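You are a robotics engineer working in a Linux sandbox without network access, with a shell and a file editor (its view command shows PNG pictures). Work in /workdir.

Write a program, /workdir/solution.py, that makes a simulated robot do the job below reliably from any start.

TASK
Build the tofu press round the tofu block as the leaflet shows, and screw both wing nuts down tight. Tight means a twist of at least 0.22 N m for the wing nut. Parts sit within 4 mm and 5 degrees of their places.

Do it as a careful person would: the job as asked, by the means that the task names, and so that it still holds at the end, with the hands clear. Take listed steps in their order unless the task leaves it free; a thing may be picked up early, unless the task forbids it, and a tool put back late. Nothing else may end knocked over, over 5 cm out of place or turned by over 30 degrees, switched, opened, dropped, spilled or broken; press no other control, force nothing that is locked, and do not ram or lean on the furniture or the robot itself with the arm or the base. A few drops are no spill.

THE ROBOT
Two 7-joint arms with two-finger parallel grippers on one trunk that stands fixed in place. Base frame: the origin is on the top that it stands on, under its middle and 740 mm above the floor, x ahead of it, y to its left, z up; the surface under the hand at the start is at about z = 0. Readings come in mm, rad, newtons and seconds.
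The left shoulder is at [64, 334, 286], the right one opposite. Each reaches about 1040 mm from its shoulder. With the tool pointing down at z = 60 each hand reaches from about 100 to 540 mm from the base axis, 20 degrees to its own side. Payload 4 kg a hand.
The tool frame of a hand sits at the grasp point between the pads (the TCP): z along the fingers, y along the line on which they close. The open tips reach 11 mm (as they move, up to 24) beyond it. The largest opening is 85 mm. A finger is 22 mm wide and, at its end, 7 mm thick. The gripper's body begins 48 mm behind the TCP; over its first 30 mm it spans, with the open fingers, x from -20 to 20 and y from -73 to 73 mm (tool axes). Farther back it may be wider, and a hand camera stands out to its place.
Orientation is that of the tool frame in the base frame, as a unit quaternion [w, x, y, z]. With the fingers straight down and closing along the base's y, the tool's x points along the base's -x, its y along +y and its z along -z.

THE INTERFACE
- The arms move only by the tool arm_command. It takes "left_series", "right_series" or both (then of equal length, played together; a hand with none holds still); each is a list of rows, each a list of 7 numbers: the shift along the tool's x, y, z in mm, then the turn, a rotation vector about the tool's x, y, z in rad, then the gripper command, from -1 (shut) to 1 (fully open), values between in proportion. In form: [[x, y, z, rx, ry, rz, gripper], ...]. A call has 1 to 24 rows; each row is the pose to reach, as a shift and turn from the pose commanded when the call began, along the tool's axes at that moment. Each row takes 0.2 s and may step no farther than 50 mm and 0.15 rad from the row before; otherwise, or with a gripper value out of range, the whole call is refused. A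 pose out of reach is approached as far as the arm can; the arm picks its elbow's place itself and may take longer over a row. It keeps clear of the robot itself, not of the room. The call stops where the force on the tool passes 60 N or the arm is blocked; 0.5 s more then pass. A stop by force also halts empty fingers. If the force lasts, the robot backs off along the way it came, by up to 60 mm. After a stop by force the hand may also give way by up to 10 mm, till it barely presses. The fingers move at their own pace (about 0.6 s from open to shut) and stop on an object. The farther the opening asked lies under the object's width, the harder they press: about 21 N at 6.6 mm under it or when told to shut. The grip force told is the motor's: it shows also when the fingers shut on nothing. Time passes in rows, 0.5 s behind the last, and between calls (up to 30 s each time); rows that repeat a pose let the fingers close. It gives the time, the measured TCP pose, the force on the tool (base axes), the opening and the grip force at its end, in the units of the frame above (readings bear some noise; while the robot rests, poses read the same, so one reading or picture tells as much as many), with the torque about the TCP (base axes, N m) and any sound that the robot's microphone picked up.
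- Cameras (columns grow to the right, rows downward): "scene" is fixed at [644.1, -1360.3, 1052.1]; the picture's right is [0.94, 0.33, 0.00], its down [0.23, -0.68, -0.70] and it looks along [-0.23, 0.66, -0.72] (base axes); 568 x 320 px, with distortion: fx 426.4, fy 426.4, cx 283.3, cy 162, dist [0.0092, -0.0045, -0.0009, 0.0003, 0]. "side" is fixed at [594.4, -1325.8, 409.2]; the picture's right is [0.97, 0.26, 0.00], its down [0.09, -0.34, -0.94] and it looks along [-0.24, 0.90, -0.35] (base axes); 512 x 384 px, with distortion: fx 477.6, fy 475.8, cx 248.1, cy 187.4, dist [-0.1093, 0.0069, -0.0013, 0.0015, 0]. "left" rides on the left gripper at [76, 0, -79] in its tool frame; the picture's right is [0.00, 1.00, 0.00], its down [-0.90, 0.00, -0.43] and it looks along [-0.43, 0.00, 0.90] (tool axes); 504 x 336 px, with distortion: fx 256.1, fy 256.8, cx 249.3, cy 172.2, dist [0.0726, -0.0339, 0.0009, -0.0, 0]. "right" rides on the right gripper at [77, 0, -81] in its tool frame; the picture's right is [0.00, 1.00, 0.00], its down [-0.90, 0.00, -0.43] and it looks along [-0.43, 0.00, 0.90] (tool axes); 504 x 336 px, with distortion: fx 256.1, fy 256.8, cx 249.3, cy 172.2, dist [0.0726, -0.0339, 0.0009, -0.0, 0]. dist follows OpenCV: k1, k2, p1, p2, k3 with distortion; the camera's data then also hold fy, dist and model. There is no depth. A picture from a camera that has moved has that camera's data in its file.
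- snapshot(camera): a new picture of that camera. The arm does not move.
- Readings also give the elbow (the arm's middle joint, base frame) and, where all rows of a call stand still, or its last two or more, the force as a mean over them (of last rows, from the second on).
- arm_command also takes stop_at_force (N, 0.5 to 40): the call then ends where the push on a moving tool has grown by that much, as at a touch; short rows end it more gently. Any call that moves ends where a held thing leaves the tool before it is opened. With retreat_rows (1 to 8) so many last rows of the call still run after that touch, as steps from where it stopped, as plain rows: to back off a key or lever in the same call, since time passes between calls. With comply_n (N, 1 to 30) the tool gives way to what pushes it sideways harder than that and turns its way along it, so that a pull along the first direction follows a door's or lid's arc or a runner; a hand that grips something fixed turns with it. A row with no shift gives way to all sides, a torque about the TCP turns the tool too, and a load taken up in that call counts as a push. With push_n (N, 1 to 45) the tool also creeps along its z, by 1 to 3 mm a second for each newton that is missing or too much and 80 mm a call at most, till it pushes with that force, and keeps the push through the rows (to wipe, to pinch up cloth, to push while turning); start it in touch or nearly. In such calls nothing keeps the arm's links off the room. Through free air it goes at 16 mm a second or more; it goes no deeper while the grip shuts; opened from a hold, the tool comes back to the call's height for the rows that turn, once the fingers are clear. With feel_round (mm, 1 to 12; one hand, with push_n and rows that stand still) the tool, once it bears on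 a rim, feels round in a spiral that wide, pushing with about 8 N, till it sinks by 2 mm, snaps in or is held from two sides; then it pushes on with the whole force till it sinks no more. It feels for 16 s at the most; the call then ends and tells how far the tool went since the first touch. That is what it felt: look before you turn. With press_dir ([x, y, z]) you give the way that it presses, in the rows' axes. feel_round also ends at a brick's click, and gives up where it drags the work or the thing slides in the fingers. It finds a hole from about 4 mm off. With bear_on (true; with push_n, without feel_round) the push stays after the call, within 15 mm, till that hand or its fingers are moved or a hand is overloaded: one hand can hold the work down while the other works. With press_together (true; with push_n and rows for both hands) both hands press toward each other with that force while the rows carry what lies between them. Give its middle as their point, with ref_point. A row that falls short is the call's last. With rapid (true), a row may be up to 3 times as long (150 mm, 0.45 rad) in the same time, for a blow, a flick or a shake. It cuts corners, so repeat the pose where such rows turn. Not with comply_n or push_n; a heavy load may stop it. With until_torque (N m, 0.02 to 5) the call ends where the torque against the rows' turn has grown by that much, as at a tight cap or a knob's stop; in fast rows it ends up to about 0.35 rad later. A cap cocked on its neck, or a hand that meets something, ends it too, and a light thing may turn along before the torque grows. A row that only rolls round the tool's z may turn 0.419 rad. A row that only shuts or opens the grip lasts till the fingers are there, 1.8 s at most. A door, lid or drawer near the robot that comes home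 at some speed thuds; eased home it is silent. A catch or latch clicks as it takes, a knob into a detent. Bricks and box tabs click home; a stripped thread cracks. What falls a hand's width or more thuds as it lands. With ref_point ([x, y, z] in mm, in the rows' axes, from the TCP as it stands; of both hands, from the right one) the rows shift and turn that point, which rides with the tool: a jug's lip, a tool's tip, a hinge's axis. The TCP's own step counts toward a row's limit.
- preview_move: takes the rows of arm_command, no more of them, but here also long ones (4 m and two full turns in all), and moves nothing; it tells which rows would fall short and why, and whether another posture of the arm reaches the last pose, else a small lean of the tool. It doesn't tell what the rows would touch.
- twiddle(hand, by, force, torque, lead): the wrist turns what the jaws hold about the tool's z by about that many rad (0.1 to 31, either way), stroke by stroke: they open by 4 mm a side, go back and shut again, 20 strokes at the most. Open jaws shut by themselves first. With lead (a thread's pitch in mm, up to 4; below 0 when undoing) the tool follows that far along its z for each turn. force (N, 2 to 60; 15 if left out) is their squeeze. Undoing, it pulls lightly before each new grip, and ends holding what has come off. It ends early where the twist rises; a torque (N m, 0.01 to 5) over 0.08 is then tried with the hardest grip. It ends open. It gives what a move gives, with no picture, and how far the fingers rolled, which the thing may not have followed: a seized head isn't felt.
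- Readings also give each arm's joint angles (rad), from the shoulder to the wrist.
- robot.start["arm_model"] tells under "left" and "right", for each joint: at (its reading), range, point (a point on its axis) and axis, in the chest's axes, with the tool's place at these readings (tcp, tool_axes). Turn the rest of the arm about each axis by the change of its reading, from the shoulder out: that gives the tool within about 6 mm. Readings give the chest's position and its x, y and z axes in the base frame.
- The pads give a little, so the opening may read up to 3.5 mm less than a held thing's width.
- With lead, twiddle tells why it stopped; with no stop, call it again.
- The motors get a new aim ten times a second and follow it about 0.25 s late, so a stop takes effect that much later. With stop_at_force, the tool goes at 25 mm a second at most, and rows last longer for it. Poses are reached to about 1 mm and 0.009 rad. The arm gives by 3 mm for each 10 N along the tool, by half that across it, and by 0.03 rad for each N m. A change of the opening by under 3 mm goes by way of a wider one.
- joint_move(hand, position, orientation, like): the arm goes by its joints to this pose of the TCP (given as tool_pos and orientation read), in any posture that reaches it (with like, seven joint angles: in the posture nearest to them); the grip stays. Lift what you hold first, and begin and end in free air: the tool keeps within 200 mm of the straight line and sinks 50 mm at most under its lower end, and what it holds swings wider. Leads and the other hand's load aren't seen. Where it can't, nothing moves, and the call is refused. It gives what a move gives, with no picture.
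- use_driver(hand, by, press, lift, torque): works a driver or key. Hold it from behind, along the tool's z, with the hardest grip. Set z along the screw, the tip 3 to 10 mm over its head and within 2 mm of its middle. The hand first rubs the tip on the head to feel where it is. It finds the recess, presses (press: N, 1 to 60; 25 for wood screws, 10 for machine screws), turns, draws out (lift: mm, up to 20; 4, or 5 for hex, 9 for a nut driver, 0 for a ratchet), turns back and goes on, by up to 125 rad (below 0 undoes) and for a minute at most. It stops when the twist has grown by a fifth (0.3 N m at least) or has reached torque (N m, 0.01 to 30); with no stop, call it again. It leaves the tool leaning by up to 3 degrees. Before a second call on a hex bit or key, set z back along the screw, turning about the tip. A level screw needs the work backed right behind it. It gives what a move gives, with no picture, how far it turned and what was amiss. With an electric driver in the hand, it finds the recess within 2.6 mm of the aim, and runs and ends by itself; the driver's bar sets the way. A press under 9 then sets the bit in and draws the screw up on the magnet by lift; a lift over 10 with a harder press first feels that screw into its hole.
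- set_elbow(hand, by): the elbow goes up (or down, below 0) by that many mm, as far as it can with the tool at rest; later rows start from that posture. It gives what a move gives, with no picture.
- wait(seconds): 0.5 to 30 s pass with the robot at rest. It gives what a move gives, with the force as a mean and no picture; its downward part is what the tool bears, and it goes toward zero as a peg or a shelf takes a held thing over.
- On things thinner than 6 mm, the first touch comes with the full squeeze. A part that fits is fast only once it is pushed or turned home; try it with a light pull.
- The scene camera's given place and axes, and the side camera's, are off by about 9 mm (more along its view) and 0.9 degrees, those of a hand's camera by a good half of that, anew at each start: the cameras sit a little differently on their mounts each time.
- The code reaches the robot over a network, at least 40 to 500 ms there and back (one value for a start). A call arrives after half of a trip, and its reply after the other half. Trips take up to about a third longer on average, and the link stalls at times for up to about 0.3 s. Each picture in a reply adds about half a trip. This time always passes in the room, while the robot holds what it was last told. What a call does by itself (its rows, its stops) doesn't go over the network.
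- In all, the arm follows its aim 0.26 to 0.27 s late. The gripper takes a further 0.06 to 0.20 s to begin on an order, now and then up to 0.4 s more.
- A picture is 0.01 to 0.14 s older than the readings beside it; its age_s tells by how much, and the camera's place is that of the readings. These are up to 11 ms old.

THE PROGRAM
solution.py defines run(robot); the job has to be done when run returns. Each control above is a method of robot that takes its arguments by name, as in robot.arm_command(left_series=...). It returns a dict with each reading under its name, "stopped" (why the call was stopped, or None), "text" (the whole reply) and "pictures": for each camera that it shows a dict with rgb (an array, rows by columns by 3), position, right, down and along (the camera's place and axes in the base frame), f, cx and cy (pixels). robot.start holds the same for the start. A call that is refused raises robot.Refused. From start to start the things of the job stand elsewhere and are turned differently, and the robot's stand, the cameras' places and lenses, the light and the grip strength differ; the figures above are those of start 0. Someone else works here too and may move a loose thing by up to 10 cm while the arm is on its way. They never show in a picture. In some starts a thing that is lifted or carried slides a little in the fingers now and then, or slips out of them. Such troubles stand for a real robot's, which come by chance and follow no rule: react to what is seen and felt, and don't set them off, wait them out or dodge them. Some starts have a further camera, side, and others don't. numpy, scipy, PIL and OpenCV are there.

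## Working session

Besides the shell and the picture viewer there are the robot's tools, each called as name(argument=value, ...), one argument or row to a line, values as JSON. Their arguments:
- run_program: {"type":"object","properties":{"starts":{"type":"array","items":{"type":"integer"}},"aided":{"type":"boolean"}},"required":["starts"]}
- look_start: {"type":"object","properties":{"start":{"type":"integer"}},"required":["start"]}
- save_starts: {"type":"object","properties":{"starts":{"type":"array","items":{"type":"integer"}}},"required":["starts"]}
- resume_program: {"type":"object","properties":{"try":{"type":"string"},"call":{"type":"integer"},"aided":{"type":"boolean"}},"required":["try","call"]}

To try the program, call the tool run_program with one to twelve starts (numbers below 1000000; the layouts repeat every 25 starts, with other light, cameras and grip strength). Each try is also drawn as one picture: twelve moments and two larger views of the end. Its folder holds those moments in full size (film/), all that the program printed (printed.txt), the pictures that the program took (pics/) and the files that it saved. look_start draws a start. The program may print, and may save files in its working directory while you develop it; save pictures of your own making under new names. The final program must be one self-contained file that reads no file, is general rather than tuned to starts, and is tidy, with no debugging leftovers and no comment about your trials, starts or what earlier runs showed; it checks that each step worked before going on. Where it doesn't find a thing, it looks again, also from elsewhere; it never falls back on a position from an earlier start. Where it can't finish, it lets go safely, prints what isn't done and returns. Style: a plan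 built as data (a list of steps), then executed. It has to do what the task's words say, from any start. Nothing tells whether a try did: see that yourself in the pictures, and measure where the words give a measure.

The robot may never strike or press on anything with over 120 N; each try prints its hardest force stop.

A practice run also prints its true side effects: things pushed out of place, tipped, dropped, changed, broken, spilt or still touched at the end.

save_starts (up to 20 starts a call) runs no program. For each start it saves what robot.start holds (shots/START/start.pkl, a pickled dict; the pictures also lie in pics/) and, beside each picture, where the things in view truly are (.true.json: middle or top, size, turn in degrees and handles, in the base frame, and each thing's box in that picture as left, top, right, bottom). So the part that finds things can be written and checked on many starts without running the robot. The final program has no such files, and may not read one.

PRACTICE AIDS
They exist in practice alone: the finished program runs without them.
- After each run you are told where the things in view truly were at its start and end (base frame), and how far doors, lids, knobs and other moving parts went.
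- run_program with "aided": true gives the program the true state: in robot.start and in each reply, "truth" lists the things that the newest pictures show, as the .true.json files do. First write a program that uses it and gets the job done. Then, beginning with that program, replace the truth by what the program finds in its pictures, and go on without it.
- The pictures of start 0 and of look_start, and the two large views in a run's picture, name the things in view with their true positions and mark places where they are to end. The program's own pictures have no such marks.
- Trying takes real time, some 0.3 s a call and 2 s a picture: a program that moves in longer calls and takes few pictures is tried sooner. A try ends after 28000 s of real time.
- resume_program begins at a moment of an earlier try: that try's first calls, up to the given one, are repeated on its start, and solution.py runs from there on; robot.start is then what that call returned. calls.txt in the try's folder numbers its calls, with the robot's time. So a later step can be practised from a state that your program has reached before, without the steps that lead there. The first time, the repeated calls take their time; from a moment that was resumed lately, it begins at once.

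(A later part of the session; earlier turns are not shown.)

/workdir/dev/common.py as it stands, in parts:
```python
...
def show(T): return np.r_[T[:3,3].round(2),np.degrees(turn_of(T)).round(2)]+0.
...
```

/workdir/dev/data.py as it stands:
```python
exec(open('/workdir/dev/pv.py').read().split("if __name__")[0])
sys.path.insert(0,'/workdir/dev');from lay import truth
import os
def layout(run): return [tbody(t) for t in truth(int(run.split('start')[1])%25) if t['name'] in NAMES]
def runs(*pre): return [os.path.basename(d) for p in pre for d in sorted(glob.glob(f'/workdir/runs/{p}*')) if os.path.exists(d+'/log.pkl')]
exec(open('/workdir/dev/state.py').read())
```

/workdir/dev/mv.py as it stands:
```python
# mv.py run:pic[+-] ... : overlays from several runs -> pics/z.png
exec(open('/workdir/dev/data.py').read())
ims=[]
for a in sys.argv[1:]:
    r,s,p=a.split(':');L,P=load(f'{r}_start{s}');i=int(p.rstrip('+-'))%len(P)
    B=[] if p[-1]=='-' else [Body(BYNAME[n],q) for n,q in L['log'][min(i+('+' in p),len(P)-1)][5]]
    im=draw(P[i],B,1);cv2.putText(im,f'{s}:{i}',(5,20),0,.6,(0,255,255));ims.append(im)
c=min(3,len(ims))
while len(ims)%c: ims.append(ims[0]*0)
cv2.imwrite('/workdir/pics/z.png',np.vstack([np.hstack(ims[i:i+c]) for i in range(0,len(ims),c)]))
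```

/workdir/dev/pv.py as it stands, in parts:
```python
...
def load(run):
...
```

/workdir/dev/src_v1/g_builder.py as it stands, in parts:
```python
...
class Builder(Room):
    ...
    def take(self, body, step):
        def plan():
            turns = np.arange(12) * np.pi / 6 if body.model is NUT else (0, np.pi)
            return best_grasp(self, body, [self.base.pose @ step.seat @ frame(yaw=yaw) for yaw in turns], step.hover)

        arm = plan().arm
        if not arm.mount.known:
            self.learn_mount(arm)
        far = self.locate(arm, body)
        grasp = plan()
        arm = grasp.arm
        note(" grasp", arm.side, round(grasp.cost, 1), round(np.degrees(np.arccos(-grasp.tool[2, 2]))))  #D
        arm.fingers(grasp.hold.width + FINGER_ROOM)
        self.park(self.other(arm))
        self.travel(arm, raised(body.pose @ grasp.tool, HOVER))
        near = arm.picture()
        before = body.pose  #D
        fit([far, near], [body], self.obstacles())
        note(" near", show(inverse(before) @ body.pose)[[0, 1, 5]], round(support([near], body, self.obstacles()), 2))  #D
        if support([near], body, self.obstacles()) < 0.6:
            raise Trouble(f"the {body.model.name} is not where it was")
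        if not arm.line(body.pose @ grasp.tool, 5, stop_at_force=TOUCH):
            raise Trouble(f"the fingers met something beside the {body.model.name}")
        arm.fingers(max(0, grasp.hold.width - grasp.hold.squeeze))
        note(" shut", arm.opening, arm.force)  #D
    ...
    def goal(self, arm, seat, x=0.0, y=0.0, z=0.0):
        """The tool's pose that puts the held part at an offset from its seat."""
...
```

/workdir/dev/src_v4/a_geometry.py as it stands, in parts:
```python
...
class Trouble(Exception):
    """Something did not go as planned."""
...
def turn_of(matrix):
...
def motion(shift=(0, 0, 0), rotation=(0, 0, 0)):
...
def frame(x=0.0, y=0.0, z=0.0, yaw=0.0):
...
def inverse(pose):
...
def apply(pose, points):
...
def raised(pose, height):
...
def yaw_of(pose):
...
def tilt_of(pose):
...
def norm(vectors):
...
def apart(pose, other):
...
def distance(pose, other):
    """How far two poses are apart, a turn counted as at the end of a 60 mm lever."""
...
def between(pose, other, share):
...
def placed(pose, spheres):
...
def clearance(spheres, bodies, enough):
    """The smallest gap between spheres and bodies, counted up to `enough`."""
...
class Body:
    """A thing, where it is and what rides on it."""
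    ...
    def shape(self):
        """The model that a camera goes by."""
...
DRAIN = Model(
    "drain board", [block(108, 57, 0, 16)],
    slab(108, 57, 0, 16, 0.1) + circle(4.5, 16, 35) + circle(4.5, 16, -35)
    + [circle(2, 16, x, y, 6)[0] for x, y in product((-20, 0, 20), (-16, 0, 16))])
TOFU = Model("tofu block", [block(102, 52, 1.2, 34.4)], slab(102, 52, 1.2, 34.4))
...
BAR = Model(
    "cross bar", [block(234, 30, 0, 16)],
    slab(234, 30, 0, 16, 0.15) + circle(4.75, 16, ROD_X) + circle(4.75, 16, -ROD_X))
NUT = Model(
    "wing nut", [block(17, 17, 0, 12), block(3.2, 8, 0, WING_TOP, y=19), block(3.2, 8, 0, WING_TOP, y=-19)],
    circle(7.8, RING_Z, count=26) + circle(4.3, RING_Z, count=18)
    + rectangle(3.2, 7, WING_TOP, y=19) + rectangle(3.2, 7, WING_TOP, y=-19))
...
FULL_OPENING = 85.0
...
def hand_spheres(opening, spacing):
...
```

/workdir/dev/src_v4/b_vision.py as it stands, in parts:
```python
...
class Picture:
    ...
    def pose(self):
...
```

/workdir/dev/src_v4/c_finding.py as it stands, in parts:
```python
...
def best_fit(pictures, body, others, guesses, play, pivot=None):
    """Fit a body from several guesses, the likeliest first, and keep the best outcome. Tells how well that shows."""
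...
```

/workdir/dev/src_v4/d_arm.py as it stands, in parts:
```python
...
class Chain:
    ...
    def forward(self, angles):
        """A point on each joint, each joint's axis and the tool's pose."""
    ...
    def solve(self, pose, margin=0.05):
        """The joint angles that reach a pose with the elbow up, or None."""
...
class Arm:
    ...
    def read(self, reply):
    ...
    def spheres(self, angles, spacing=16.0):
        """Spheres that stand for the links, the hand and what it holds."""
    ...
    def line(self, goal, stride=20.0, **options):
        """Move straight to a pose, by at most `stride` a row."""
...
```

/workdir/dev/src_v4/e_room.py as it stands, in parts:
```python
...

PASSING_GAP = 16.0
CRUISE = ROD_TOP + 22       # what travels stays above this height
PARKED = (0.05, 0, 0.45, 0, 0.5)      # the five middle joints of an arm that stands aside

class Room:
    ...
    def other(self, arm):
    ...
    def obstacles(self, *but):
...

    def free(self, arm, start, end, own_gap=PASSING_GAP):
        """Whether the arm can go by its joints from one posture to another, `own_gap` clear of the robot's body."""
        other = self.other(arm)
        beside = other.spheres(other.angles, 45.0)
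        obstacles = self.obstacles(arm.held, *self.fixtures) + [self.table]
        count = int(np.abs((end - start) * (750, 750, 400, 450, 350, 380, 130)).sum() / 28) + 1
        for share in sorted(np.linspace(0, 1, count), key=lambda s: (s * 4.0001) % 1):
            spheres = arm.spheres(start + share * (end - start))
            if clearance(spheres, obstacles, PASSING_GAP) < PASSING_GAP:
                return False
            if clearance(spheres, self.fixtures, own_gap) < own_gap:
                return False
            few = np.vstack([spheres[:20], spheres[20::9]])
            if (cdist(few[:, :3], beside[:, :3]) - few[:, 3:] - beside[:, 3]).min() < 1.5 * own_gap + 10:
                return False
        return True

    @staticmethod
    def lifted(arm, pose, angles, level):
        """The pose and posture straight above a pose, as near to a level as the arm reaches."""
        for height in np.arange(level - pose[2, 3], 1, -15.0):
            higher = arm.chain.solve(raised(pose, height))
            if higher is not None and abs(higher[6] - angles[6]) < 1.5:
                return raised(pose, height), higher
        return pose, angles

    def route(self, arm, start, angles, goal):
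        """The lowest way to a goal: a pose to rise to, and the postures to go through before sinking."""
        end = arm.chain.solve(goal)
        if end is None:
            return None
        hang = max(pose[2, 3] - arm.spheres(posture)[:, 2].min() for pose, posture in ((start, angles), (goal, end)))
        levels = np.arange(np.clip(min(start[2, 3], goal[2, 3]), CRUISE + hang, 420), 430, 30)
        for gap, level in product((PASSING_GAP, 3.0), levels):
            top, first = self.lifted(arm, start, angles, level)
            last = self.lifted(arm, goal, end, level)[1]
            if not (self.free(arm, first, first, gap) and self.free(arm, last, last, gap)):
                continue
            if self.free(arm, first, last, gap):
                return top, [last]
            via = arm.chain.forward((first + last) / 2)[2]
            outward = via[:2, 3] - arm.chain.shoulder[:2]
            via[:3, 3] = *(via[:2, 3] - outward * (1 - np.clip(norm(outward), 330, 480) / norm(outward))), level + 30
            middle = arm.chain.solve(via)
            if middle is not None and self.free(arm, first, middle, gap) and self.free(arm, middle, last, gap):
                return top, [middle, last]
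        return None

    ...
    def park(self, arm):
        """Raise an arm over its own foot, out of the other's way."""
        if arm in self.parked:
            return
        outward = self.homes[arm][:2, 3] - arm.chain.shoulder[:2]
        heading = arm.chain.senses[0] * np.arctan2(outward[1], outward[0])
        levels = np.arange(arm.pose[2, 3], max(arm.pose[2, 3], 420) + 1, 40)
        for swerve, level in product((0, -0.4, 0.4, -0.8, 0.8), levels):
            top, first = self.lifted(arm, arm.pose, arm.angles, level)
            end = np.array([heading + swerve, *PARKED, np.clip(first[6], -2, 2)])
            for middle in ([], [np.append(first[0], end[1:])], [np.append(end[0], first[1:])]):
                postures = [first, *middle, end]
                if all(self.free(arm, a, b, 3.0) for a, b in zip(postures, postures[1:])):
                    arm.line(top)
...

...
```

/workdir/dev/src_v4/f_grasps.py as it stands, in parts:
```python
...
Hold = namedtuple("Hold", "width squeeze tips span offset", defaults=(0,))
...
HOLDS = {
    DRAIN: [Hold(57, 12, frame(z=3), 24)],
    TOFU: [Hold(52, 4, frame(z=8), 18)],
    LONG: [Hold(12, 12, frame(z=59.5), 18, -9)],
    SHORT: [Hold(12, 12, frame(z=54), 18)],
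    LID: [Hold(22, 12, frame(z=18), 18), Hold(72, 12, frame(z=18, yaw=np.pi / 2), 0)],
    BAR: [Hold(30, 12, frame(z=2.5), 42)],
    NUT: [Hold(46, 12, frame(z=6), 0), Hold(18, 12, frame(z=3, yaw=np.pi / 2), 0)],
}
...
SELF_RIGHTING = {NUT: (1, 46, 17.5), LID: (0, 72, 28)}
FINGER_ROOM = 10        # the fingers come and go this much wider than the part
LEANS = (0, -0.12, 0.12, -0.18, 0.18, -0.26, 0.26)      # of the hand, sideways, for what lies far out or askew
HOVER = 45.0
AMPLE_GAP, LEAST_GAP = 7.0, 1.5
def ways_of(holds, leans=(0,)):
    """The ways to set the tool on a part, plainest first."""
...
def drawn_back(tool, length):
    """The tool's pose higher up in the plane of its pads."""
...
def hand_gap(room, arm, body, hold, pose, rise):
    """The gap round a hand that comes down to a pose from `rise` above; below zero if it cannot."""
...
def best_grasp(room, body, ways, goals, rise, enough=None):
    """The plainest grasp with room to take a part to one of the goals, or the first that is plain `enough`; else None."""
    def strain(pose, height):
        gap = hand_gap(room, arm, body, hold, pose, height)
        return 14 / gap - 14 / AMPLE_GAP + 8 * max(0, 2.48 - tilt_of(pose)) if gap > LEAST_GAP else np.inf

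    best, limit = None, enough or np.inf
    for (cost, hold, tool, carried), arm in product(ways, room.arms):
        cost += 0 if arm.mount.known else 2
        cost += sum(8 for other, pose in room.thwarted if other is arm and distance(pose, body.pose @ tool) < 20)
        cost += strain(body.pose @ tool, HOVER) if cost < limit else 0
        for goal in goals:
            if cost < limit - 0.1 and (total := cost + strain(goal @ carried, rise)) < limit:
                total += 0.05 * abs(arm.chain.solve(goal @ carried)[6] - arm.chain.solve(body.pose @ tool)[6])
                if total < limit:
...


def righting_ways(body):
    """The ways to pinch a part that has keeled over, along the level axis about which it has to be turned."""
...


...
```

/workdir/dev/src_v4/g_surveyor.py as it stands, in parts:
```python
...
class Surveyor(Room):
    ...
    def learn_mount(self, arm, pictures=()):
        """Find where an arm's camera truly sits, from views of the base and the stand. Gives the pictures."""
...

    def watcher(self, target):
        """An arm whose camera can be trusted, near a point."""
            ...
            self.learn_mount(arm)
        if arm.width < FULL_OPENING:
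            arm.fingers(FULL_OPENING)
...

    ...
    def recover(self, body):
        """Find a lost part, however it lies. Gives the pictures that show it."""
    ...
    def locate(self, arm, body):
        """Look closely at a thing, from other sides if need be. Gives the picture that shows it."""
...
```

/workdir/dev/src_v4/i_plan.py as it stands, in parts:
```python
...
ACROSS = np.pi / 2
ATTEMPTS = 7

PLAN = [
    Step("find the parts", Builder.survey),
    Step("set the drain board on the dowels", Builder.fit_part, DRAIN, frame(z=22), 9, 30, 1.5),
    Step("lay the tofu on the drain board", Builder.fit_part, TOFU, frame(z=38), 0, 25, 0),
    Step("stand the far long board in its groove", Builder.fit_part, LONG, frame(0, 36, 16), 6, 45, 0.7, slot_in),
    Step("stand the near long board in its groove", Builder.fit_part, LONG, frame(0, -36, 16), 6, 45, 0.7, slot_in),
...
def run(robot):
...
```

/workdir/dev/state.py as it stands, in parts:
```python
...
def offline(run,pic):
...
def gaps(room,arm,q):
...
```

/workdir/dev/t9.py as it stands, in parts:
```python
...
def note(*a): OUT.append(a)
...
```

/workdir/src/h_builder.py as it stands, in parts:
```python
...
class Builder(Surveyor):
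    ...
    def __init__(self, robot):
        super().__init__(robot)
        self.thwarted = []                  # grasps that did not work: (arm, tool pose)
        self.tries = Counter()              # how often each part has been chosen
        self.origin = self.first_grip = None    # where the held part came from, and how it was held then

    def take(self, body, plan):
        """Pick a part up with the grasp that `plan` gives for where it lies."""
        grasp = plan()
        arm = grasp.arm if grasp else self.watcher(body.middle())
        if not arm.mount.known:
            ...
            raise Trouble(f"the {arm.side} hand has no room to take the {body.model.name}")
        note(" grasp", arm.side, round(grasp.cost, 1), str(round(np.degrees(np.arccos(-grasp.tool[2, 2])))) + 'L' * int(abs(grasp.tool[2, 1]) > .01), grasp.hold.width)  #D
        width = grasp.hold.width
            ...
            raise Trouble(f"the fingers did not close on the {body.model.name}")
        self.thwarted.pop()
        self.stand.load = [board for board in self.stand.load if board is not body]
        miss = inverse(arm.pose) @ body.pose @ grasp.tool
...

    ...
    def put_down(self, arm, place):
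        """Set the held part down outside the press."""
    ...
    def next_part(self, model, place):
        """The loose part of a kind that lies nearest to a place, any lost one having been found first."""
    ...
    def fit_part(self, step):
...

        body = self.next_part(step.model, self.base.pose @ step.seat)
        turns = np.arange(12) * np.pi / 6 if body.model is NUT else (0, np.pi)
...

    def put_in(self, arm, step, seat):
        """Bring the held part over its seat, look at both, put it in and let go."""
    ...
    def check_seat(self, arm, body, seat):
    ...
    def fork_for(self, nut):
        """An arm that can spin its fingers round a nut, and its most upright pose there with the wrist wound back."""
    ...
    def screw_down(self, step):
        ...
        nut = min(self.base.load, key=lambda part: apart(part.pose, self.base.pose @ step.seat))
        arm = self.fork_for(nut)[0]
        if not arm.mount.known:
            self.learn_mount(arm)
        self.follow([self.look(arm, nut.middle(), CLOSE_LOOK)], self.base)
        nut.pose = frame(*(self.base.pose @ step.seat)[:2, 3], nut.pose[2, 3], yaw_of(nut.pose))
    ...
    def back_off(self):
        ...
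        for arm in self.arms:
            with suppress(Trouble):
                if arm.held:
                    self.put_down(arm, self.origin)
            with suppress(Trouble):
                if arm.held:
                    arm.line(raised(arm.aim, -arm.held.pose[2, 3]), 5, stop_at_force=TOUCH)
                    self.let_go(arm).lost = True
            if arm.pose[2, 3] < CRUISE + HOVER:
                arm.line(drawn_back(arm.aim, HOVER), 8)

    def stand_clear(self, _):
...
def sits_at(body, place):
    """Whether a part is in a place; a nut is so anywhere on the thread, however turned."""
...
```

```bash
cd /workdir && cat > /tmp/e.py <<'E'
import sys;sys.path.insert(0,'/workdir/dev');from ed import *
between(H,'        expected, best = arm.pose','        arm.grip = inverse(arm.pose) @ body.pose','''        expected = arm.pose @ self.first_grip
        pads = frame(*apply(arm.pose, (0, 0, 12)), np.arctan2(-arm.pose[0, 1], arm.pose[1, 1]))
        unmoved = best_fit([aside, picture], body, [], [expected], HELD_FAST, inverse(expected) @ pads)
        seen = 0  #D
        if unmoved < 0.87:
            fast = body.pose if unmoved > 0.5 else expected
            guesses = [pads @ motion((0, 0, -slide), (0, pitch, 0)) @ inverse(pads) @ expected
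                       for pitch, slide in product((0, -0.04, 0.04, -0.1, 0.1), (0, 3, 6, 10))]
            seen = best_fit([aside, picture], body, [], guesses, SLIDING, inverse(expected) @ pads)
            if seen < max(unmoved + 0.13, 0.6):
                body.pose = fast
        note(" slip", show(inverse(expected) @ body.pose), round(unmoved, 2), round(max(seen, unmoved), 2), arm.opening)  #D
''')
between(H,'# What may happen to a part','TOUCH = 4.0','''HELD_FAST = (0.2, 0.2, 0.2, 0.002, 0.003, 0.002)
SLIDING = (0.25, 0.3, 3, 0.002, 0.03, 0.002)
''')
E
python3 /tmp/e.py; OMP_NUM_THREADS=1 python3 dev/t9.py 023 026 2>&1 | tail -80
```

```text
cross 16 before med [0.51 0.16 0.25] after med [0.45 0.38 0.24] p90 [0.69 0.69 0.59] tilt err [0.2 0.2]
drain 25 before med [0.37 0.2  0.4 ] after med [0.38 0.27 0.59] p90 [0.65 0.49 1.03] tilt err [0.2 0.2]
    6:307 21 [-0.1  0.2 -0.3] [-0.6  0.2  0.2] tilt 0.2 179 seen 0.99 0.99 30
    6:307 26 [-0.2 -0.5  0.4] [-0.1 -0.3  1. ] tilt 0.2 180 seen 1.0 1.0 7
long  40 before med [0.43 0.24 0.31] after med [0.33 0.43 0.27] p90 [0.99 0.81 0.62] tilt err [0.2 0.8]
    3:210 37 [-1.7 -0.1  5.2] [-1.8  0.1  1.3] tilt 1.1 2 seen 0.6 0.88 0
    6:320 50 [-0.8  0.1  3.8] [-1.4 -0.4  1.5] tilt 0.3 1 seen 0.72 0.95 0
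press 14 before med [0.25 0.1  0.41] after med [0.29 0.18 0.36] p90 [0.47 0.37 0.84] tilt err [0.2 0.3]
short 37 before med [0.33 0.3  0.39] after med [0.28 0.36 0.34] p90 [1.35 0.83 1.71] tilt err [0.3 1.9]
    3:207 36 [ 0.8 -0.6 -0.6] [ 1.  -0.9  2.4] tilt 0.4 0 seen 0.63 0.78 15
    6:305 86 [-23.9  -0.4  -5.2] [-23.9  -0.4  -5.2] tilt 0.1 21 seen 0.23 0.35 37
    6:305 88 [-24.1  -0.2  -4.7] [-24.1  -0.2  -4.7] tilt 0.8 20 seen 0.22 0.35 37
    6:305 90 [-23.8   0.1  -5.3] [-23.8   0.1  -5.3] tilt 3.3 18 seen 0.27 0.34 37
    6:305 103 [-1.4  0.1  1.3] [-1.4 -0.   1.3] tilt 0.2 2 seen 0.99 0.99 37
    6:305 105 [-1.5 -0.8  1.1] [-1.3 -0.8  1.2] tilt 0.1 2 seen 0.97 0.97 37
tofu  22 before med [0.29 0.27 0.4 ] after med [0.22 0.31 0.43] p90 [0.52 0.67 1.21] tilt err [0.2 3.6]
    3:202 37 [ 0.2  0.2 -0.9] [-0.4  0.2 -0.7] tilt 0.1 4 seen 0.72 0.79 0
    6:307 32 [-0.4  0.5 -0.6] [ 0.9  0.7 -1.8] tilt 3.9 0 seen 0.74 0.88 7
    6:309 27 [-0.4 -0.4  0.4] [-0.2 -0.2  0.1] tilt 0.2 7 seen 0.59 0.72 0
wing  31 before med [0.42 0.34 0.36] after med [0.49 0.29 0.32] p90 [0.92 0.68 0.58] tilt err [0.3 1.8]
    3:207 68 [ 0.6  0.3 -0.7] [ 0.9  0.1 -0.5] tilt 0.1 2 seen 0.96 0.96 0
    3:212 60 [0.1 0.3 0.1] [ 0.2 -0.2  0.1] tilt 0.2 2 seen 0.82 0.86 7
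    6:305 146 [ 1.2  0.2 -0.5] [ 0.9 -0.1 -0. ] tilt 0.2 2 seen 0.86 0.86 22
    6:316 110 [-0.7 -0.4  0.3] [-1.6 -1.   0.5] tilt 5.1 1 seen 0.75 0.89 37
    6:320 142 [-0.1  0.9 -0.3] [ 0.1  0.8 -0.2] tilt 0.1 7 seen 0.73 0.82 0
```

```bash
cd /workdir && cat > /tmp/e.py <<'E'
import sys;sys.path.insert(0,'/workdir/dev');from ed import *
sub(H,'unmoved < 0.87','unmoved < 0.83');sub(H,'unmoved + 0.13','unmoved + 0.17')
between(F,'def righting_ways',None,'''def keeled(pose):
    return tilt_of(pose) > 0.5


@lru_cache(None)
def ways_across(model, axis, upward):
    """The ways to pinch a part along one of its axes, coming down against the direction `upward`."""
    size, across = model.bounds[3:] - model.bounds[:3], np.eye(3)[axis]
    middle = motion((0, 0, size[2] / 2), turn_of(np.column_stack([np.cross(across, upward), across, upward])))
    length, width, height = np.rint(np.abs(size @ middle[:3, :3]))
    return ways_round(model, [Hold(width, 3 if model is TOFU else 20, middle @ frame(z=max(-height / 2, height / 2 - 30) + lift),
                                   6 * (length // 20)) for lift in (1.5, 4, 6.5)])


def ways_round(model, holds):
    """The ways for holds at which the open hand keeps clear of the part itself."""
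    hand, body = hand_spheres(holds[0].width + FINGER_ROOM, 6.0), Body(model, frame())
    return [way for way in ways_of(holds) if clearance(placed(way.tool, hand), [body], 2) >= 2]


def righting_ways(body):
    """The ways to pinch a part that has keeled over, along the level axis about which it has to be turned."""
    up = body.pose[2, :3]
    if body.model in SELF_RIGHTING:
        (axis, width, z), heights = SELF_RIGHTING[body.model], apply(body.pose, body.shape.edges[:, :3])[:, 2]
        tips = frame(*apply(body.pose, (0, 0, z))[:2], max(heights.min(), heights.max() - 30, 0),
                     np.arctan2(-body.pose[0, axis], body.pose[1, axis]))
        return ways_round(body.model, [Hold(width, 20, inverse(body.pose) @ raised(tips, lift), 0) for lift in (0, 2)])
    axis = 1 if abs(up[1]) < 0.7 else 2
    top = max((0, 3 - axis), key=lambda k: abs(up[k]))
    return ways_across(body.model, axis, tuple(np.sign(up[top]) * np.eye(3)[top]))


def relay_grasp(room, body, goals, rise):
    """A grasp that takes a part to a free spot on the table from which it is easier to get to a goal, or None."""
    def stops(axis=0, angle=0.0):
        rests = [motion(rotation=way * np.eye(3)[axis]) for way in {angle, -angle}]
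        rests = [raised(rest, -apply(rest, body.model.spheres(16.0)[:, :3])[:, 2].min() if angle else 0) for rest in rests]
        return [frame(*spot, yaw_of(body.pose) + k * np.pi / 4) @ rest for spot, k, rest in product(spots, range(8), rests)]

    def leading_to(targets, poses, height, enough, ways=None):
        start, chosen = body.pose, []
        for body.pose in poses:
            if len(chosen) < 24 and best_grasp(room, body, ways or righting_ways(body)[:60], targets, height, enough):
                chosen.append(body.pose)
        body.pose = start
        return chosen

    def choices():
        handy = leading_to(goals, stops(), rise, 3.5, plain) or leading_to(goals, stops(), rise, 12, plain)
        yield ways_of(HOLDS[body.model], LEANS), handy
        if keeled(body.pose) and body.model in SELF_RIGHTING:
            for angle in (0.2, 0.4, 0.55, 0.7, 1.15):
                yield righting_ways(body), stops(SELF_RIGHTING[body.model][0], angle)
        elif keeled(body.pose):
            on_end = leading_to(handy, stops(1, np.pi / 2), HOVER, 9, plain)
            yield righting_ways(body), handy + on_end
            yield righting_ways(body), leading_to(on_end, stops(0, np.pi / 2), HOVER, 9)

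    plain, spots = ways_of(HOLDS[body.model]), []
    for spot in sorted(room.spots, key=lambda spot: norm(spot - goals[0][:3, 3]) + 0.5 * norm(spot - body.pose[:3, 3])):
        if len(spots) < 10 and all(norm(spot - other) > 70 for other in spots):
            if clearance(np.array([(*spot, norm(body.model.bounds[:2]))]), room.obstacles(body), 25) >= 25:
                spots.append(spot)
    return next(filter(None, (best_grasp(room, body, ways, poses, HOVER) for ways, poses in choices())), None)


''')
E
python3 /tmp/e.py; tail -c 200 dev/src_v4/f_grasps.py | od -c | tail -3; grep -h "NOTE fallen" runs/026_start30[359]/notes.txt | head -20; ls /tmp/fallen_*
```

```text
0000260   i   n       c   h   o   i   c   e   s   (   )   )   )   ,    
0000300   N   o   n   e   )  \n  \n  \n
0000310
81 p21 NOTE fallen tofu block [ 354.34 -176.71   73.63] 179 1.62 0.77
87 p24 NOTE fallen tofu block [ 354.23 -176.56   73.95] 179 1.66 0.8
138 p36 NOTE fallen long side board [ 499.73 -232.35   12.44] 73 2.05 0.88
144 p39 NOTE fallen long side board [ 499.58 -232.56   13.61] 74 2.21 0.94
201 p53 NOTE fallen long side board [ 494.39 -233.61    4.05] 64 2.21 0.91
207 p56 NOTE fallen long side board [ 494.35 -233.71    4.31] 65 2.1 0.84
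237 p64 NOTE fallen long side board [ 491.77 -233.61    4.42] 69 2.2 0.91
243 p67 NOTE fallen long side board [ 491.85 -233.67    4.39] 70 2.12 0.88
290 p78 NOTE fallen long side board [105.79 107.77   5.07] 89 2.09 0.89
296 p81 NOTE fallen long side board [105.76 107.63   5.17] 89 2.16 0.88
328 p89 NOTE fallen long side board [201.13  78.71  83.06] 90 1.96 0.81
334 p92 NOTE fallen long side board [201.39  78.79  82.39] 90 1.97 0.83
167 p37 NOTE fallen short end board [ 514.24 -414.25    5.43] 91 2.31 0.94
173 p40 NOTE fallen short end board [ 514.47 -414.15    5.65] 91 2.07 0.9
235 p54 NOTE fallen short end board [ 601.63 -408.22    5.3 ] 90 2.06 0.92
241 p57 NOTE fallen short end board [ 601.69 -408.15    5.53] 90 1.98 0.93
261 p63 NOTE fallen short end board [ 636.45 -398.57    5.45] 90 2.22 0.94
267 p66 NOTE fallen short end board [ 636.48 -398.58    5.52] 90 2.12 0.94
301 p74 NOTE fallen short end board [ 628.78 -341.53   57.59] 90 2.11 0.92
307 p77 NOTE fallen short end board [ 628.35 -341.25   57.67] 90 1.83 0.94
/tmp/fallen_025_start1.pkl
/tmp/fallen_025_start13.pkl
/tmp/fallen_025_start2.pkl
/tmp/fallen_025_start21.pkl
/tmp/fallen_025_start22.pkl
/tmp/fallen_025_start24.pkl
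/tmp/fallen_025_start4.pkl
/tmp/fallen_025_start8.pkl
```

```bash
cd /workdir && cat > /tmp/e.py <<'E'
import sys;sys.path.insert(0,'/workdir/dev');from ed import *
sub(E,'''PASSING_GAP = 16.0
''','''PASSING_GAP = 16.0
GAPS = ((PASSING_GAP, PASSING_GAP), (PASSING_GAP, 3), (9, 3), (4, 3))     # to things and to the robot, widest first
''')
between(E,'    def free(','        other = self.other(arm)','''    def free(self, arm, start, end, gaps=GAPS[0]):
        """Whether the arm can go by its joints from one posture to another."""
''')
between(E,'            if clearance(spheres, obstacles, PASSING_GAP)','            few = ','''            if any(clearance(spheres, bodies, gap) < gap for bodies, gap in zip((obstacles, self.fixtures), gaps)):
                return False
''')
sub(E,'1.5 * own_gap + 10','1.5 * gaps[1] + 10')
between(E,'        for gap, level in product((PASSING_GAP, 3.0), levels):','    @staticmethod\n    def swing','''        for gaps, level in product(GAPS, levels):
            top, first = self.lifted(arm, start, angles, level)
            last = self.lifted(arm, goal, end, level)[1]
            if not (self.free(arm, first, first, gaps) and self.free(arm, last, last, gaps)):
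                continue
            if self.free(arm, first, last, gaps):
                return top, [last]
            via = arm.chain.forward((first + last) / 2)[2]
            outward = via[:2, 3] - arm.chain.shoulder[:2]
            via[:3, 3] = *(via[:2, 3] - outward * (1 - np.clip(norm(outward), 330, 480) / norm(outward))), level + 30
            middle = arm.chain.solve(via)
            if middle is not None and self.free(arm, first, middle, gaps) and self.free(arm, middle, last, gaps):
                return top, [middle, last]
        return None

''')
sub(E,'for swerve, level in product((0, -0.4','for gaps, swerve, level in product(GAPS[1:], (0, -0.4')
sub(E,'self.free(arm, a, b, 3.0)','self.free(arm, a, b, gaps)')
sub(F,'''Hold(46, 12, frame(z=6), 0), Hold(18, 12, frame(z=3, yaw=np.pi / 2), 0)],''','''Hold(46, 12, frame(z=6), 0)] + [Hold(18, 12, frame(z=3, yaw=np.pi / 2 + yaw), 0) for yaw in (0, -0.45, 0.45)],''')
between(F,'    def strain(pose, height):','        for goal in goals:','''    def strain(pose, height):
        gap = hand_gap(room, arm, body, hold, pose, height)
        if gap < LEAST_GAP:
            return np.inf
        failures = sum(other is arm and distance(pose, failed) < 20 for other, failed in room.thwarted)
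        return 14 / gap - 14 / AMPLE_GAP + 8 * max(0, 2.48 - tilt_of(pose)) + 4 * failures

    best, limit = None, enough or np.inf
    for (cost, hold, tool, carried), arm in product(ways, room.arms):
        cost += 0 if arm.mount.known else 2
        cost += strain(body.pose @ tool, HOVER) if cost < limit else 0
''')
between(H,'        grasp = plan()\n        arm = grasp.arm if','        note(" grasp"','''        grasp, expected = plan(), body.pose
        far = self.locate(self.trusted(grasp.arm) if grasp else self.watcher(body.middle()), body)
        if distance(expected, body.pose) > 1:
            grasp = plan()
        if not grasp:
            raise Trouble(f"no hand has room to take the {body.model.name}")
        arm = self.trusted(grasp.arm)
''')
sub(H,'''        self.thwarted.pop()
''','''        self.attempt = [self.thwarted.pop(), (arm, grasp.goal @ grasp.carried)]
''')
sub(H,'''        self.thwarted = []                  # grasps that did not work: (arm, tool pose)
''','''        self.thwarted, self.attempt = [], []    # (arm, tool pose) at the ends of carries that failed, and of this one
''')
sub(H,'''        self.tries = Counter()              #''','''        self.tries = Counter()                  #''')
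sub(H,'''                if arm.held:
                    self.put_down(arm, self.origin)
''','''                if arm.held:
                    self.thwarted += self.attempt
                    self.put_down(arm, self.origin)
''')
sub(H,'''            if arm.pose[2, 3] < CRUISE + HOVER:
                arm.line(drawn_back(arm.aim, HOVER), 8)
''','''            with suppress(Trouble):
                if arm.pose[2, 3] < CRUISE + HOVER:
                    arm.line(drawn_back(arm.aim, HOVER), 8)
''')
sub(H,'''        arm = self.fork_for(nut)[0]
        if not arm.mount.known:
            self.learn_mount(arm)
''','''        arm = self.trusted(self.fork_for(nut)[0])
''')
between(G,'    def watcher(','        if arm.width < FULL_OPENING','''    def trusted(self, arm):
        """The arm, once its camera can be trusted."""
        if not arm.mount.known:
            self.learn_mount(arm)
        return arm

    def watcher(self, target):
        """An arm that is ready to look at a point."""
        arm = self.trusted(min(self.arms, key=lambda arm: norm(arm.chain.shoulder - target) - 150 * arm.mount.known
                               + 100 * (arm in self.parked)))
''')
between(H,'        body = self.next_part(step.model','    def put_in(','''        def plan():
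            return not keeled(body.pose) and direct() or relay_grasp(self, body, goals, rise) or direct()

        body = self.next_part(step.model, self.base.pose @ step.seat)
        turns = np.arange(12) * np.pi / 6 if body.model is NUT else (0, np.pi)
        seats, rise = [step.seat @ frame(yaw=yaw) for yaw in turns], max(step.hover + 15, HOVER)
        for _ in range(6):
            goals = [self.base.pose @ seat for seat in seats]
            if sits_at(body, goals[0]):
                self.base.load.append(body)
                return body
            grasp = self.take(body, plan)
            seat = next((seat for seat, goal in zip(seats, goals) if goal is grasp.goal), None)
            if seat is None:
                self.put_down(grasp.arm, grasp.goal)
            else:
                self.put_in(grasp.arm, step, seat)
                self.check_seat(grasp.arm, body, seat)
            if body.lost:
                self.recover(body)
        raise Trouble(f"the {body.model.name} gets no nearer to its place")

''')
sub(I,'ATTEMPTS = 7','ATTEMPTS = 10')
E
python3 /tmp/e.py; cat > dev/t8.py <<'E'
# offline grasp planning for fallen parts: t8.py 025 | t8.py 026:303:40 ...
exec(open('/workdir/dev/data.py').read())
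def chain(room,body,o):
    m=body.model;st=[s for s in PLAN if s.model is m and not any(b.model is m and apart(b.pose,room.base.pose@s.seat)<3 and b is not body for b in room.things)][0];t0=time.time()
    goals=[room.base.pose@st.seat@frame(yaw=y) for y in(np.arange(12)*np.pi/6 if m is NUT else(0,np.pi))];rise=max(st.hover+15,HOVER)
    o+=f' {m.name[:5]} tilt {np.degrees(tilt_of(body.pose)):.0f} z {body.middle()[2]:.0f}:';deg=lambda T:round(180-np.degrees(tilt_of(T)))
    for _ in range(5):
        direct=lambda:best_grasp(room,body,ways_of(HOLDS[m]),goals,rise)
        g=not keeled(body.pose) and direct() or relay_grasp(room,body,goals,rise) or direct()
        if not g: o+=' STUCK';break
        a=g.arm;b=room.other(a);out=room.homes[b][:2,3]-b.chain.shoulder[:2];b.angles=np.array([b.chain.senses[0]*np.arctan2(out[1],out[0]),*PARKED,0.])
        a.held,a.grip,a.opening=body,inverse(g.carried),g.hold.width;s=raised(body.pose@g.tool,HOVER);q=a.chain.solve(s,0)
        ok=q is not None and room.route(a,s,q,raised(g.goal@g.carried,HOVER));a.held=None
        o+=f' {a.side[0]} w{g.hold.width:.0f} {deg(body.pose@g.tool)}>{deg(g.goal@g.carried)} rest{180-deg(g.goal)} c{g.cost:.1f}{"" if ok else " NOROUTE"};';body.pose=g.goal
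        if any(g.goal is x for x in goals): break
        if m in SELF_RIGHTING and tilt_of(g.goal)<.9: body.pose=frame(*g.goal[:2,3],0,yaw_of(g.goal))
    return o+f' {time.time()-t0:.0f}s'
def one(run):
    if ':' in run:
        r,s,p=run.split(':');room,arm=offline(f'{r}_start{s}',int(p));B=room.base.pose
        odd=[b for b in room.things if b.model in HOLDS and (tilt_of(b.pose)>.03 or b.pose[2,3]>8) and not any(s.model is b.model and sits_at(b,B@s.seat) for s in PLAN)]
        return chain(room,odd[0],run)
    out=[]
    for pic,(name,pose) in sorted(pickle.load(open(f'/tmp/fallen_{run}.pkl','rb')).items()):
        m=NAMES[name]
        if tilt_of(pose)<.06 and pose[2,3]<8: continue
        room,arm=offline(run,pic);body=Body(m,pose);room.things.append(body)
        if m in(DRAIN,TOFU,BAR) and tilt_of(pose)>np.pi/2: body.pose=pose@motion((0,0,m.height),(np.pi,0,0))
        out.append(chain(room,body,f'{run[9:]} p{pic}'))
    return '\n'.join(out)
from multiprocessing import Pool
for o in Pool(2).imap(one,[x for a in sys.argv[1:] for x in ([a] if ':' in a else runs(a))]): print(o,flush=True)
E
OMP_NUM_THREADS=1 python3 dev/t8.py 026:303:40 026:303:57 026:303:68 026:303:93 026:305:141 026:311:88 026:309:43 026:307:55 026:312:29 026:312:38 026:312:111 026:316:73
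```

```text
026:303:40 long  tilt 74 z 24: r w74 39>60 rest90 c12.7; r w12 0>0 rest90 c0.0; r w12 53>37 rest0 c4.7; r w12 0>0 rest0 c2.2; 17s
026:303:57 long  tilt 65 z 20: STUCK 15s
026:303:68 long  tilt 70 z 17: STUCK 16s
026:303:93 long  tilt 90 z 82: l w12 53>37 rest0 c6.3; r w12 0>0 rest0 c2.2; 1s
026:305:141 wing  tilt 0 z 100: l w18 15>15 rest0 c13.3; 1s
026:311:88 wing  tilt 0 z 100: STUCK 4s
026:309:43 long  tilt 109 z 17: r w74 24>15 rest90 c11.8; r w74 37>53 rest90 c4.7; r w12 53>37 rest0 c4.8; r w12 0>0 rest0 c2.2; 21s
026:307:55 short tilt 90 z 6: r w68 0>0 rest90 c0.0; r w68 30>60 rest90 c5.3; r w12 53>37 rest0 c4.8; r w12 15>15 rest0 c4.2; 176s
026:312:29 long  tilt 90 z 6: r w74 0>0 rest90 c0.1; r w74 37>53 rest90 c4.8; r w12 53>37 rest0 c4.8; r w12 0>0 rest0 c2.2; 14s
026:312:38 long  tilt 90 z 5: r w74 0>0 rest90 c0.1; r w74 37>53 rest90 c4.8; r w12 53>37 rest0 c4.8; r w12 0>0 rest0 c2.2; 12s
026:312:111 long  tilt 90 z 82: r w12 53>37 rest0 c4.8; r w12 0>0 rest0 c2.2; 1s
026:316:73 press tilt 18 z 33: l w22 17>7 rest0 c0.6; 0s
```

```bash
cd /workdir && OMP_NUM_THREADS=1 python3 dev/mv.py 026:303:54- 026:303:55- 026:303:56- 026:311:85- 026:311:86- 026:311:87- 026:317:56- 026:317:57- 026:317:58-
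```

```text
(no output)
```

View /workdir/pics/z.png

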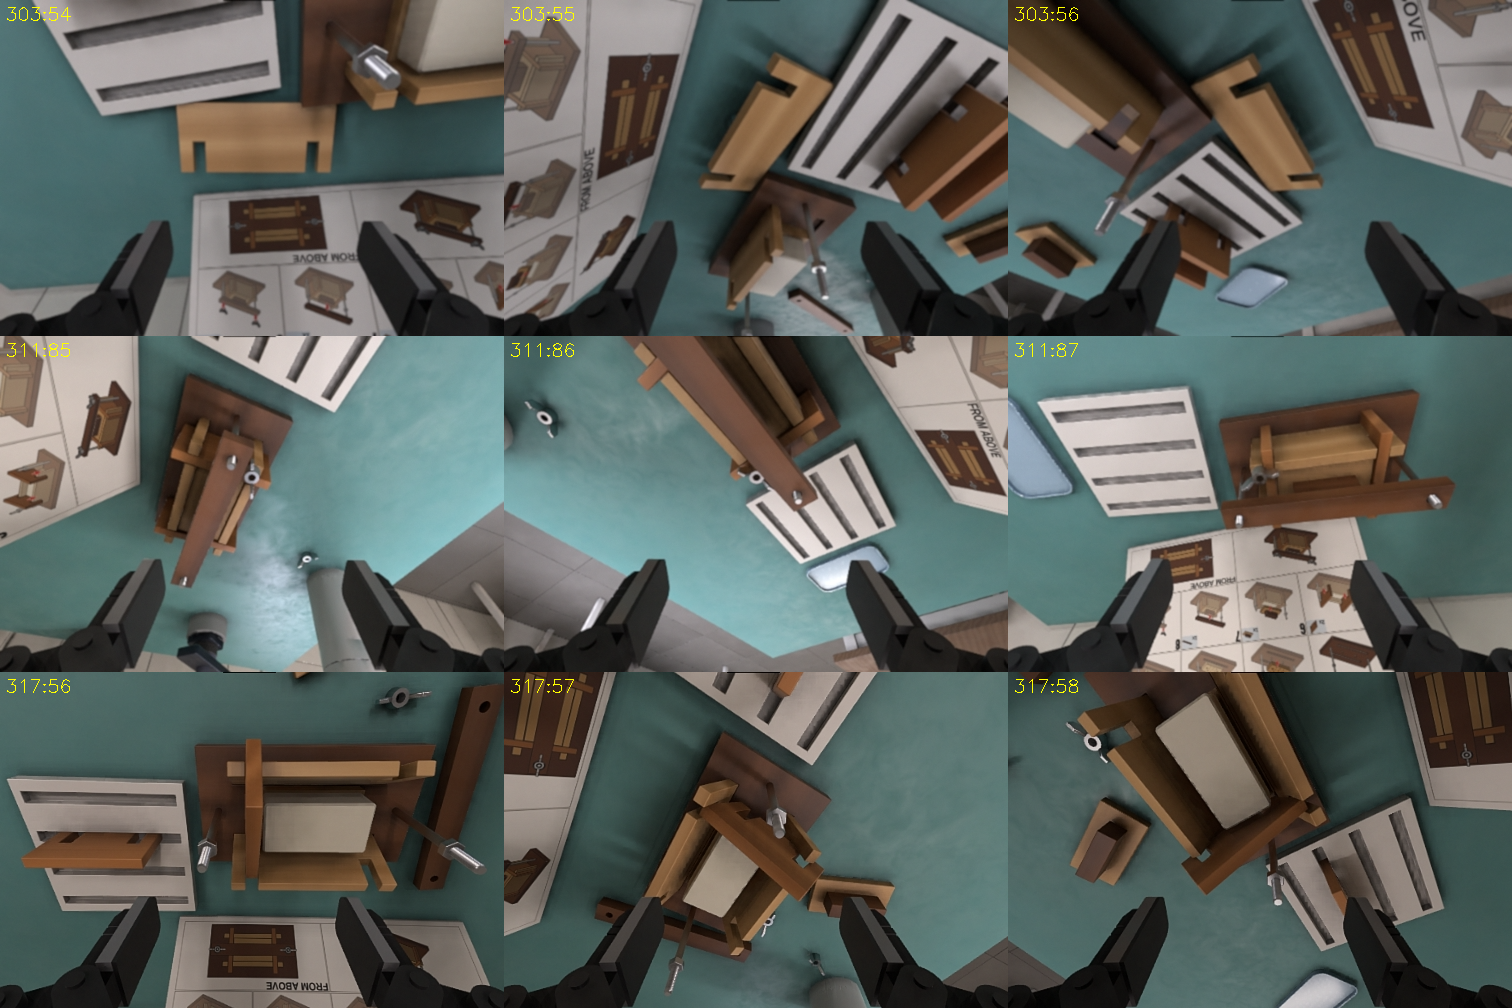

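```bash
cd /workdir && cat > /tmp/e.py <<'E'
import sys;sys.path.insert(0,'/workdir/dev');from ed import *
sub(F,'frame(*spot, yaw_of(body.pose) + k * np.pi / 4) @ rest','frame(*spot, k * np.pi / 4) @ rest')
sub(F,'''norm(spot - goals[0][:3, 3]) + 0.5 * norm(spot - body.pose[:3, 3])):
        if len(spots) < 10 and all(norm(spot - other) > 70 for other in spots):''','''norm(spot - room.base.pose[:3, 3])):
        if len(spots) < 14 and all(norm(spot - other) > 85 for other in spots):''')
E
python3 /tmp/e.py; OMP_NUM_THREADS=1 timeout 570 python3 dev/t8.py 025
```

```text
1 p19 tofu  tilt 8 z 96: r w52 5>7 rest0 c0.5; 0s
1 p47 cross tilt 2 z 8: r w30 17>0 rest0 c14.1; r w30 0>0 rest0 c0.0; 5s
1 p53 wing  tilt 4 z 10: r w46 5>7 rest0 c0.6; 0s
1 p59 wing  tilt 81 z 11: r w46 30>41 rest11 c2.7; r w46 0>0 rest0 c0.1; 2s
13 p44 short tilt 7 z 40: r w12 17>15 rest0 c4.2; 1s
13 p56 cross tilt 1 z 82: r w30 1>0 rest0 c5.4; 2s
13 p62 wing  tilt 4 z 10: r w46 4>0 rest0 c0.1; 0s
13 p68 wing  tilt 70 z 12: STUCK 2s
2 p13 drain tilt 18 z 37: r w57 11>0 rest0 c4.8; r w57 7>7 rest0 c2.8; 9s
2 p19 tofu  tilt 0 z 22: r w52 8>7 rest0 c1.3; 0s
2 p25 long  tilt 8 z 48: r w12 8>0 rest0 c0.0; 0s
2 p31 long  tilt 9 z 48: r w12 9>0 rest0 c0.0; 0s
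2 p37 short tilt 102 z 27: r w68 40>53 rest90 c5.6; l w12 53>37 rest0 c4.8; l w12 37>37 rest0 c3.5; 55s
2 p43 short tilt 5 z 54: r w12 12>7 rest0 c3.6; 1s
2 p54 cross tilt 1 z 8: r w30 1>0 rest0 c0.1; 0s
2 p60 wing  tilt 126 z 8: r w46 37>58 rest32 c12.0; r w46 0>0 rest0 c0.3; 2s
21 p13 drain tilt 5 z 28: r w57 12>7 rest0 c2.6; 1s
21 p19 tofu  tilt 17 z 44: l w52 18>7 rest0 c1.6; 0s
21 p25 long  tilt 3 z 57: r w12 3>0 rest0 c0.0; 0s
21 p31 long  tilt 23 z 56: r w12 23>0 rest0 c0.1; 0s
21 p37 short tilt 1 z 50: r w12 37>37 rest0 c3.4; 2s
21 p43 short tilt 1 z 50: r w12 37>37 rest0 c3.4; 1s
21 p57 wing  tilt 99 z 8: l w46 22>55 rest23 c5.8; r w46 22>22 rest0 c1.6; 1s

24 p19 tofu  tilt 0 z 18: r w52 8>7 rest0 c0.6; 0s
24 p25 long  tilt 0 z 53: r w12 0>0 rest0 c0.0; 0s
24 p31 long  tilt 2 z 56: r w12 2>0 rest0 c0.0; 0s
24 p37 short tilt 90 z 22: STUCK 43s
24 p43 short tilt 85 z 17: r w68 30>53 rest90 c7.1; r w12 53>37 rest0 c4.8; r w12 37>37 rest0 c3.5; 53s
24 p49 press tilt 27 z 30: l w22 28>7 rest0 c2.5; 0s
24 p55 cross tilt 1 z 8: r w30 1>0 rest0 c0.8; 0s
24 p61 wing  tilt 1 z 48: r w46 1>0 rest0 c0.1; 0s
24 p67 wing  tilt 1 z 32: l w18 7>7 rest0 c8.5; 0s
4 p44 short tilt 90 z 21: r w68 37>53 rest90 c7.4; l w12 53>37 rest0 c6.7; r w12 15>15 rest0 c4.2; 195s
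4 p50 press tilt 2 z 112: r w22 2>0 rest0 c0.1; 0s
4 p56 cross tilt 89 z 62: r w16 5>60 rest90 c10.6; l w30 60>30 rest0 c7.2; r w30 0>0 rest0 c0.1; 10s
8 p27 long  tilt 35 z 54: r w12 52>37 rest0 c11.6; r w12 0>0 rest0 c2.2; 2s
8 p51 press tilt 140 z 22: STUCK 1s
8 p57 cross tilt 0 z 8: r w30 0>0 rest0 c0.1; 0s
```

```bash
cd /workdir && OMP_NUM_THREADS=1 python3 dev/mv.py 025:13:66- 025:13:67- 025:24:35- 025:24:36- 025:8:49- 025:8:50-
```

```text
(no output)
```

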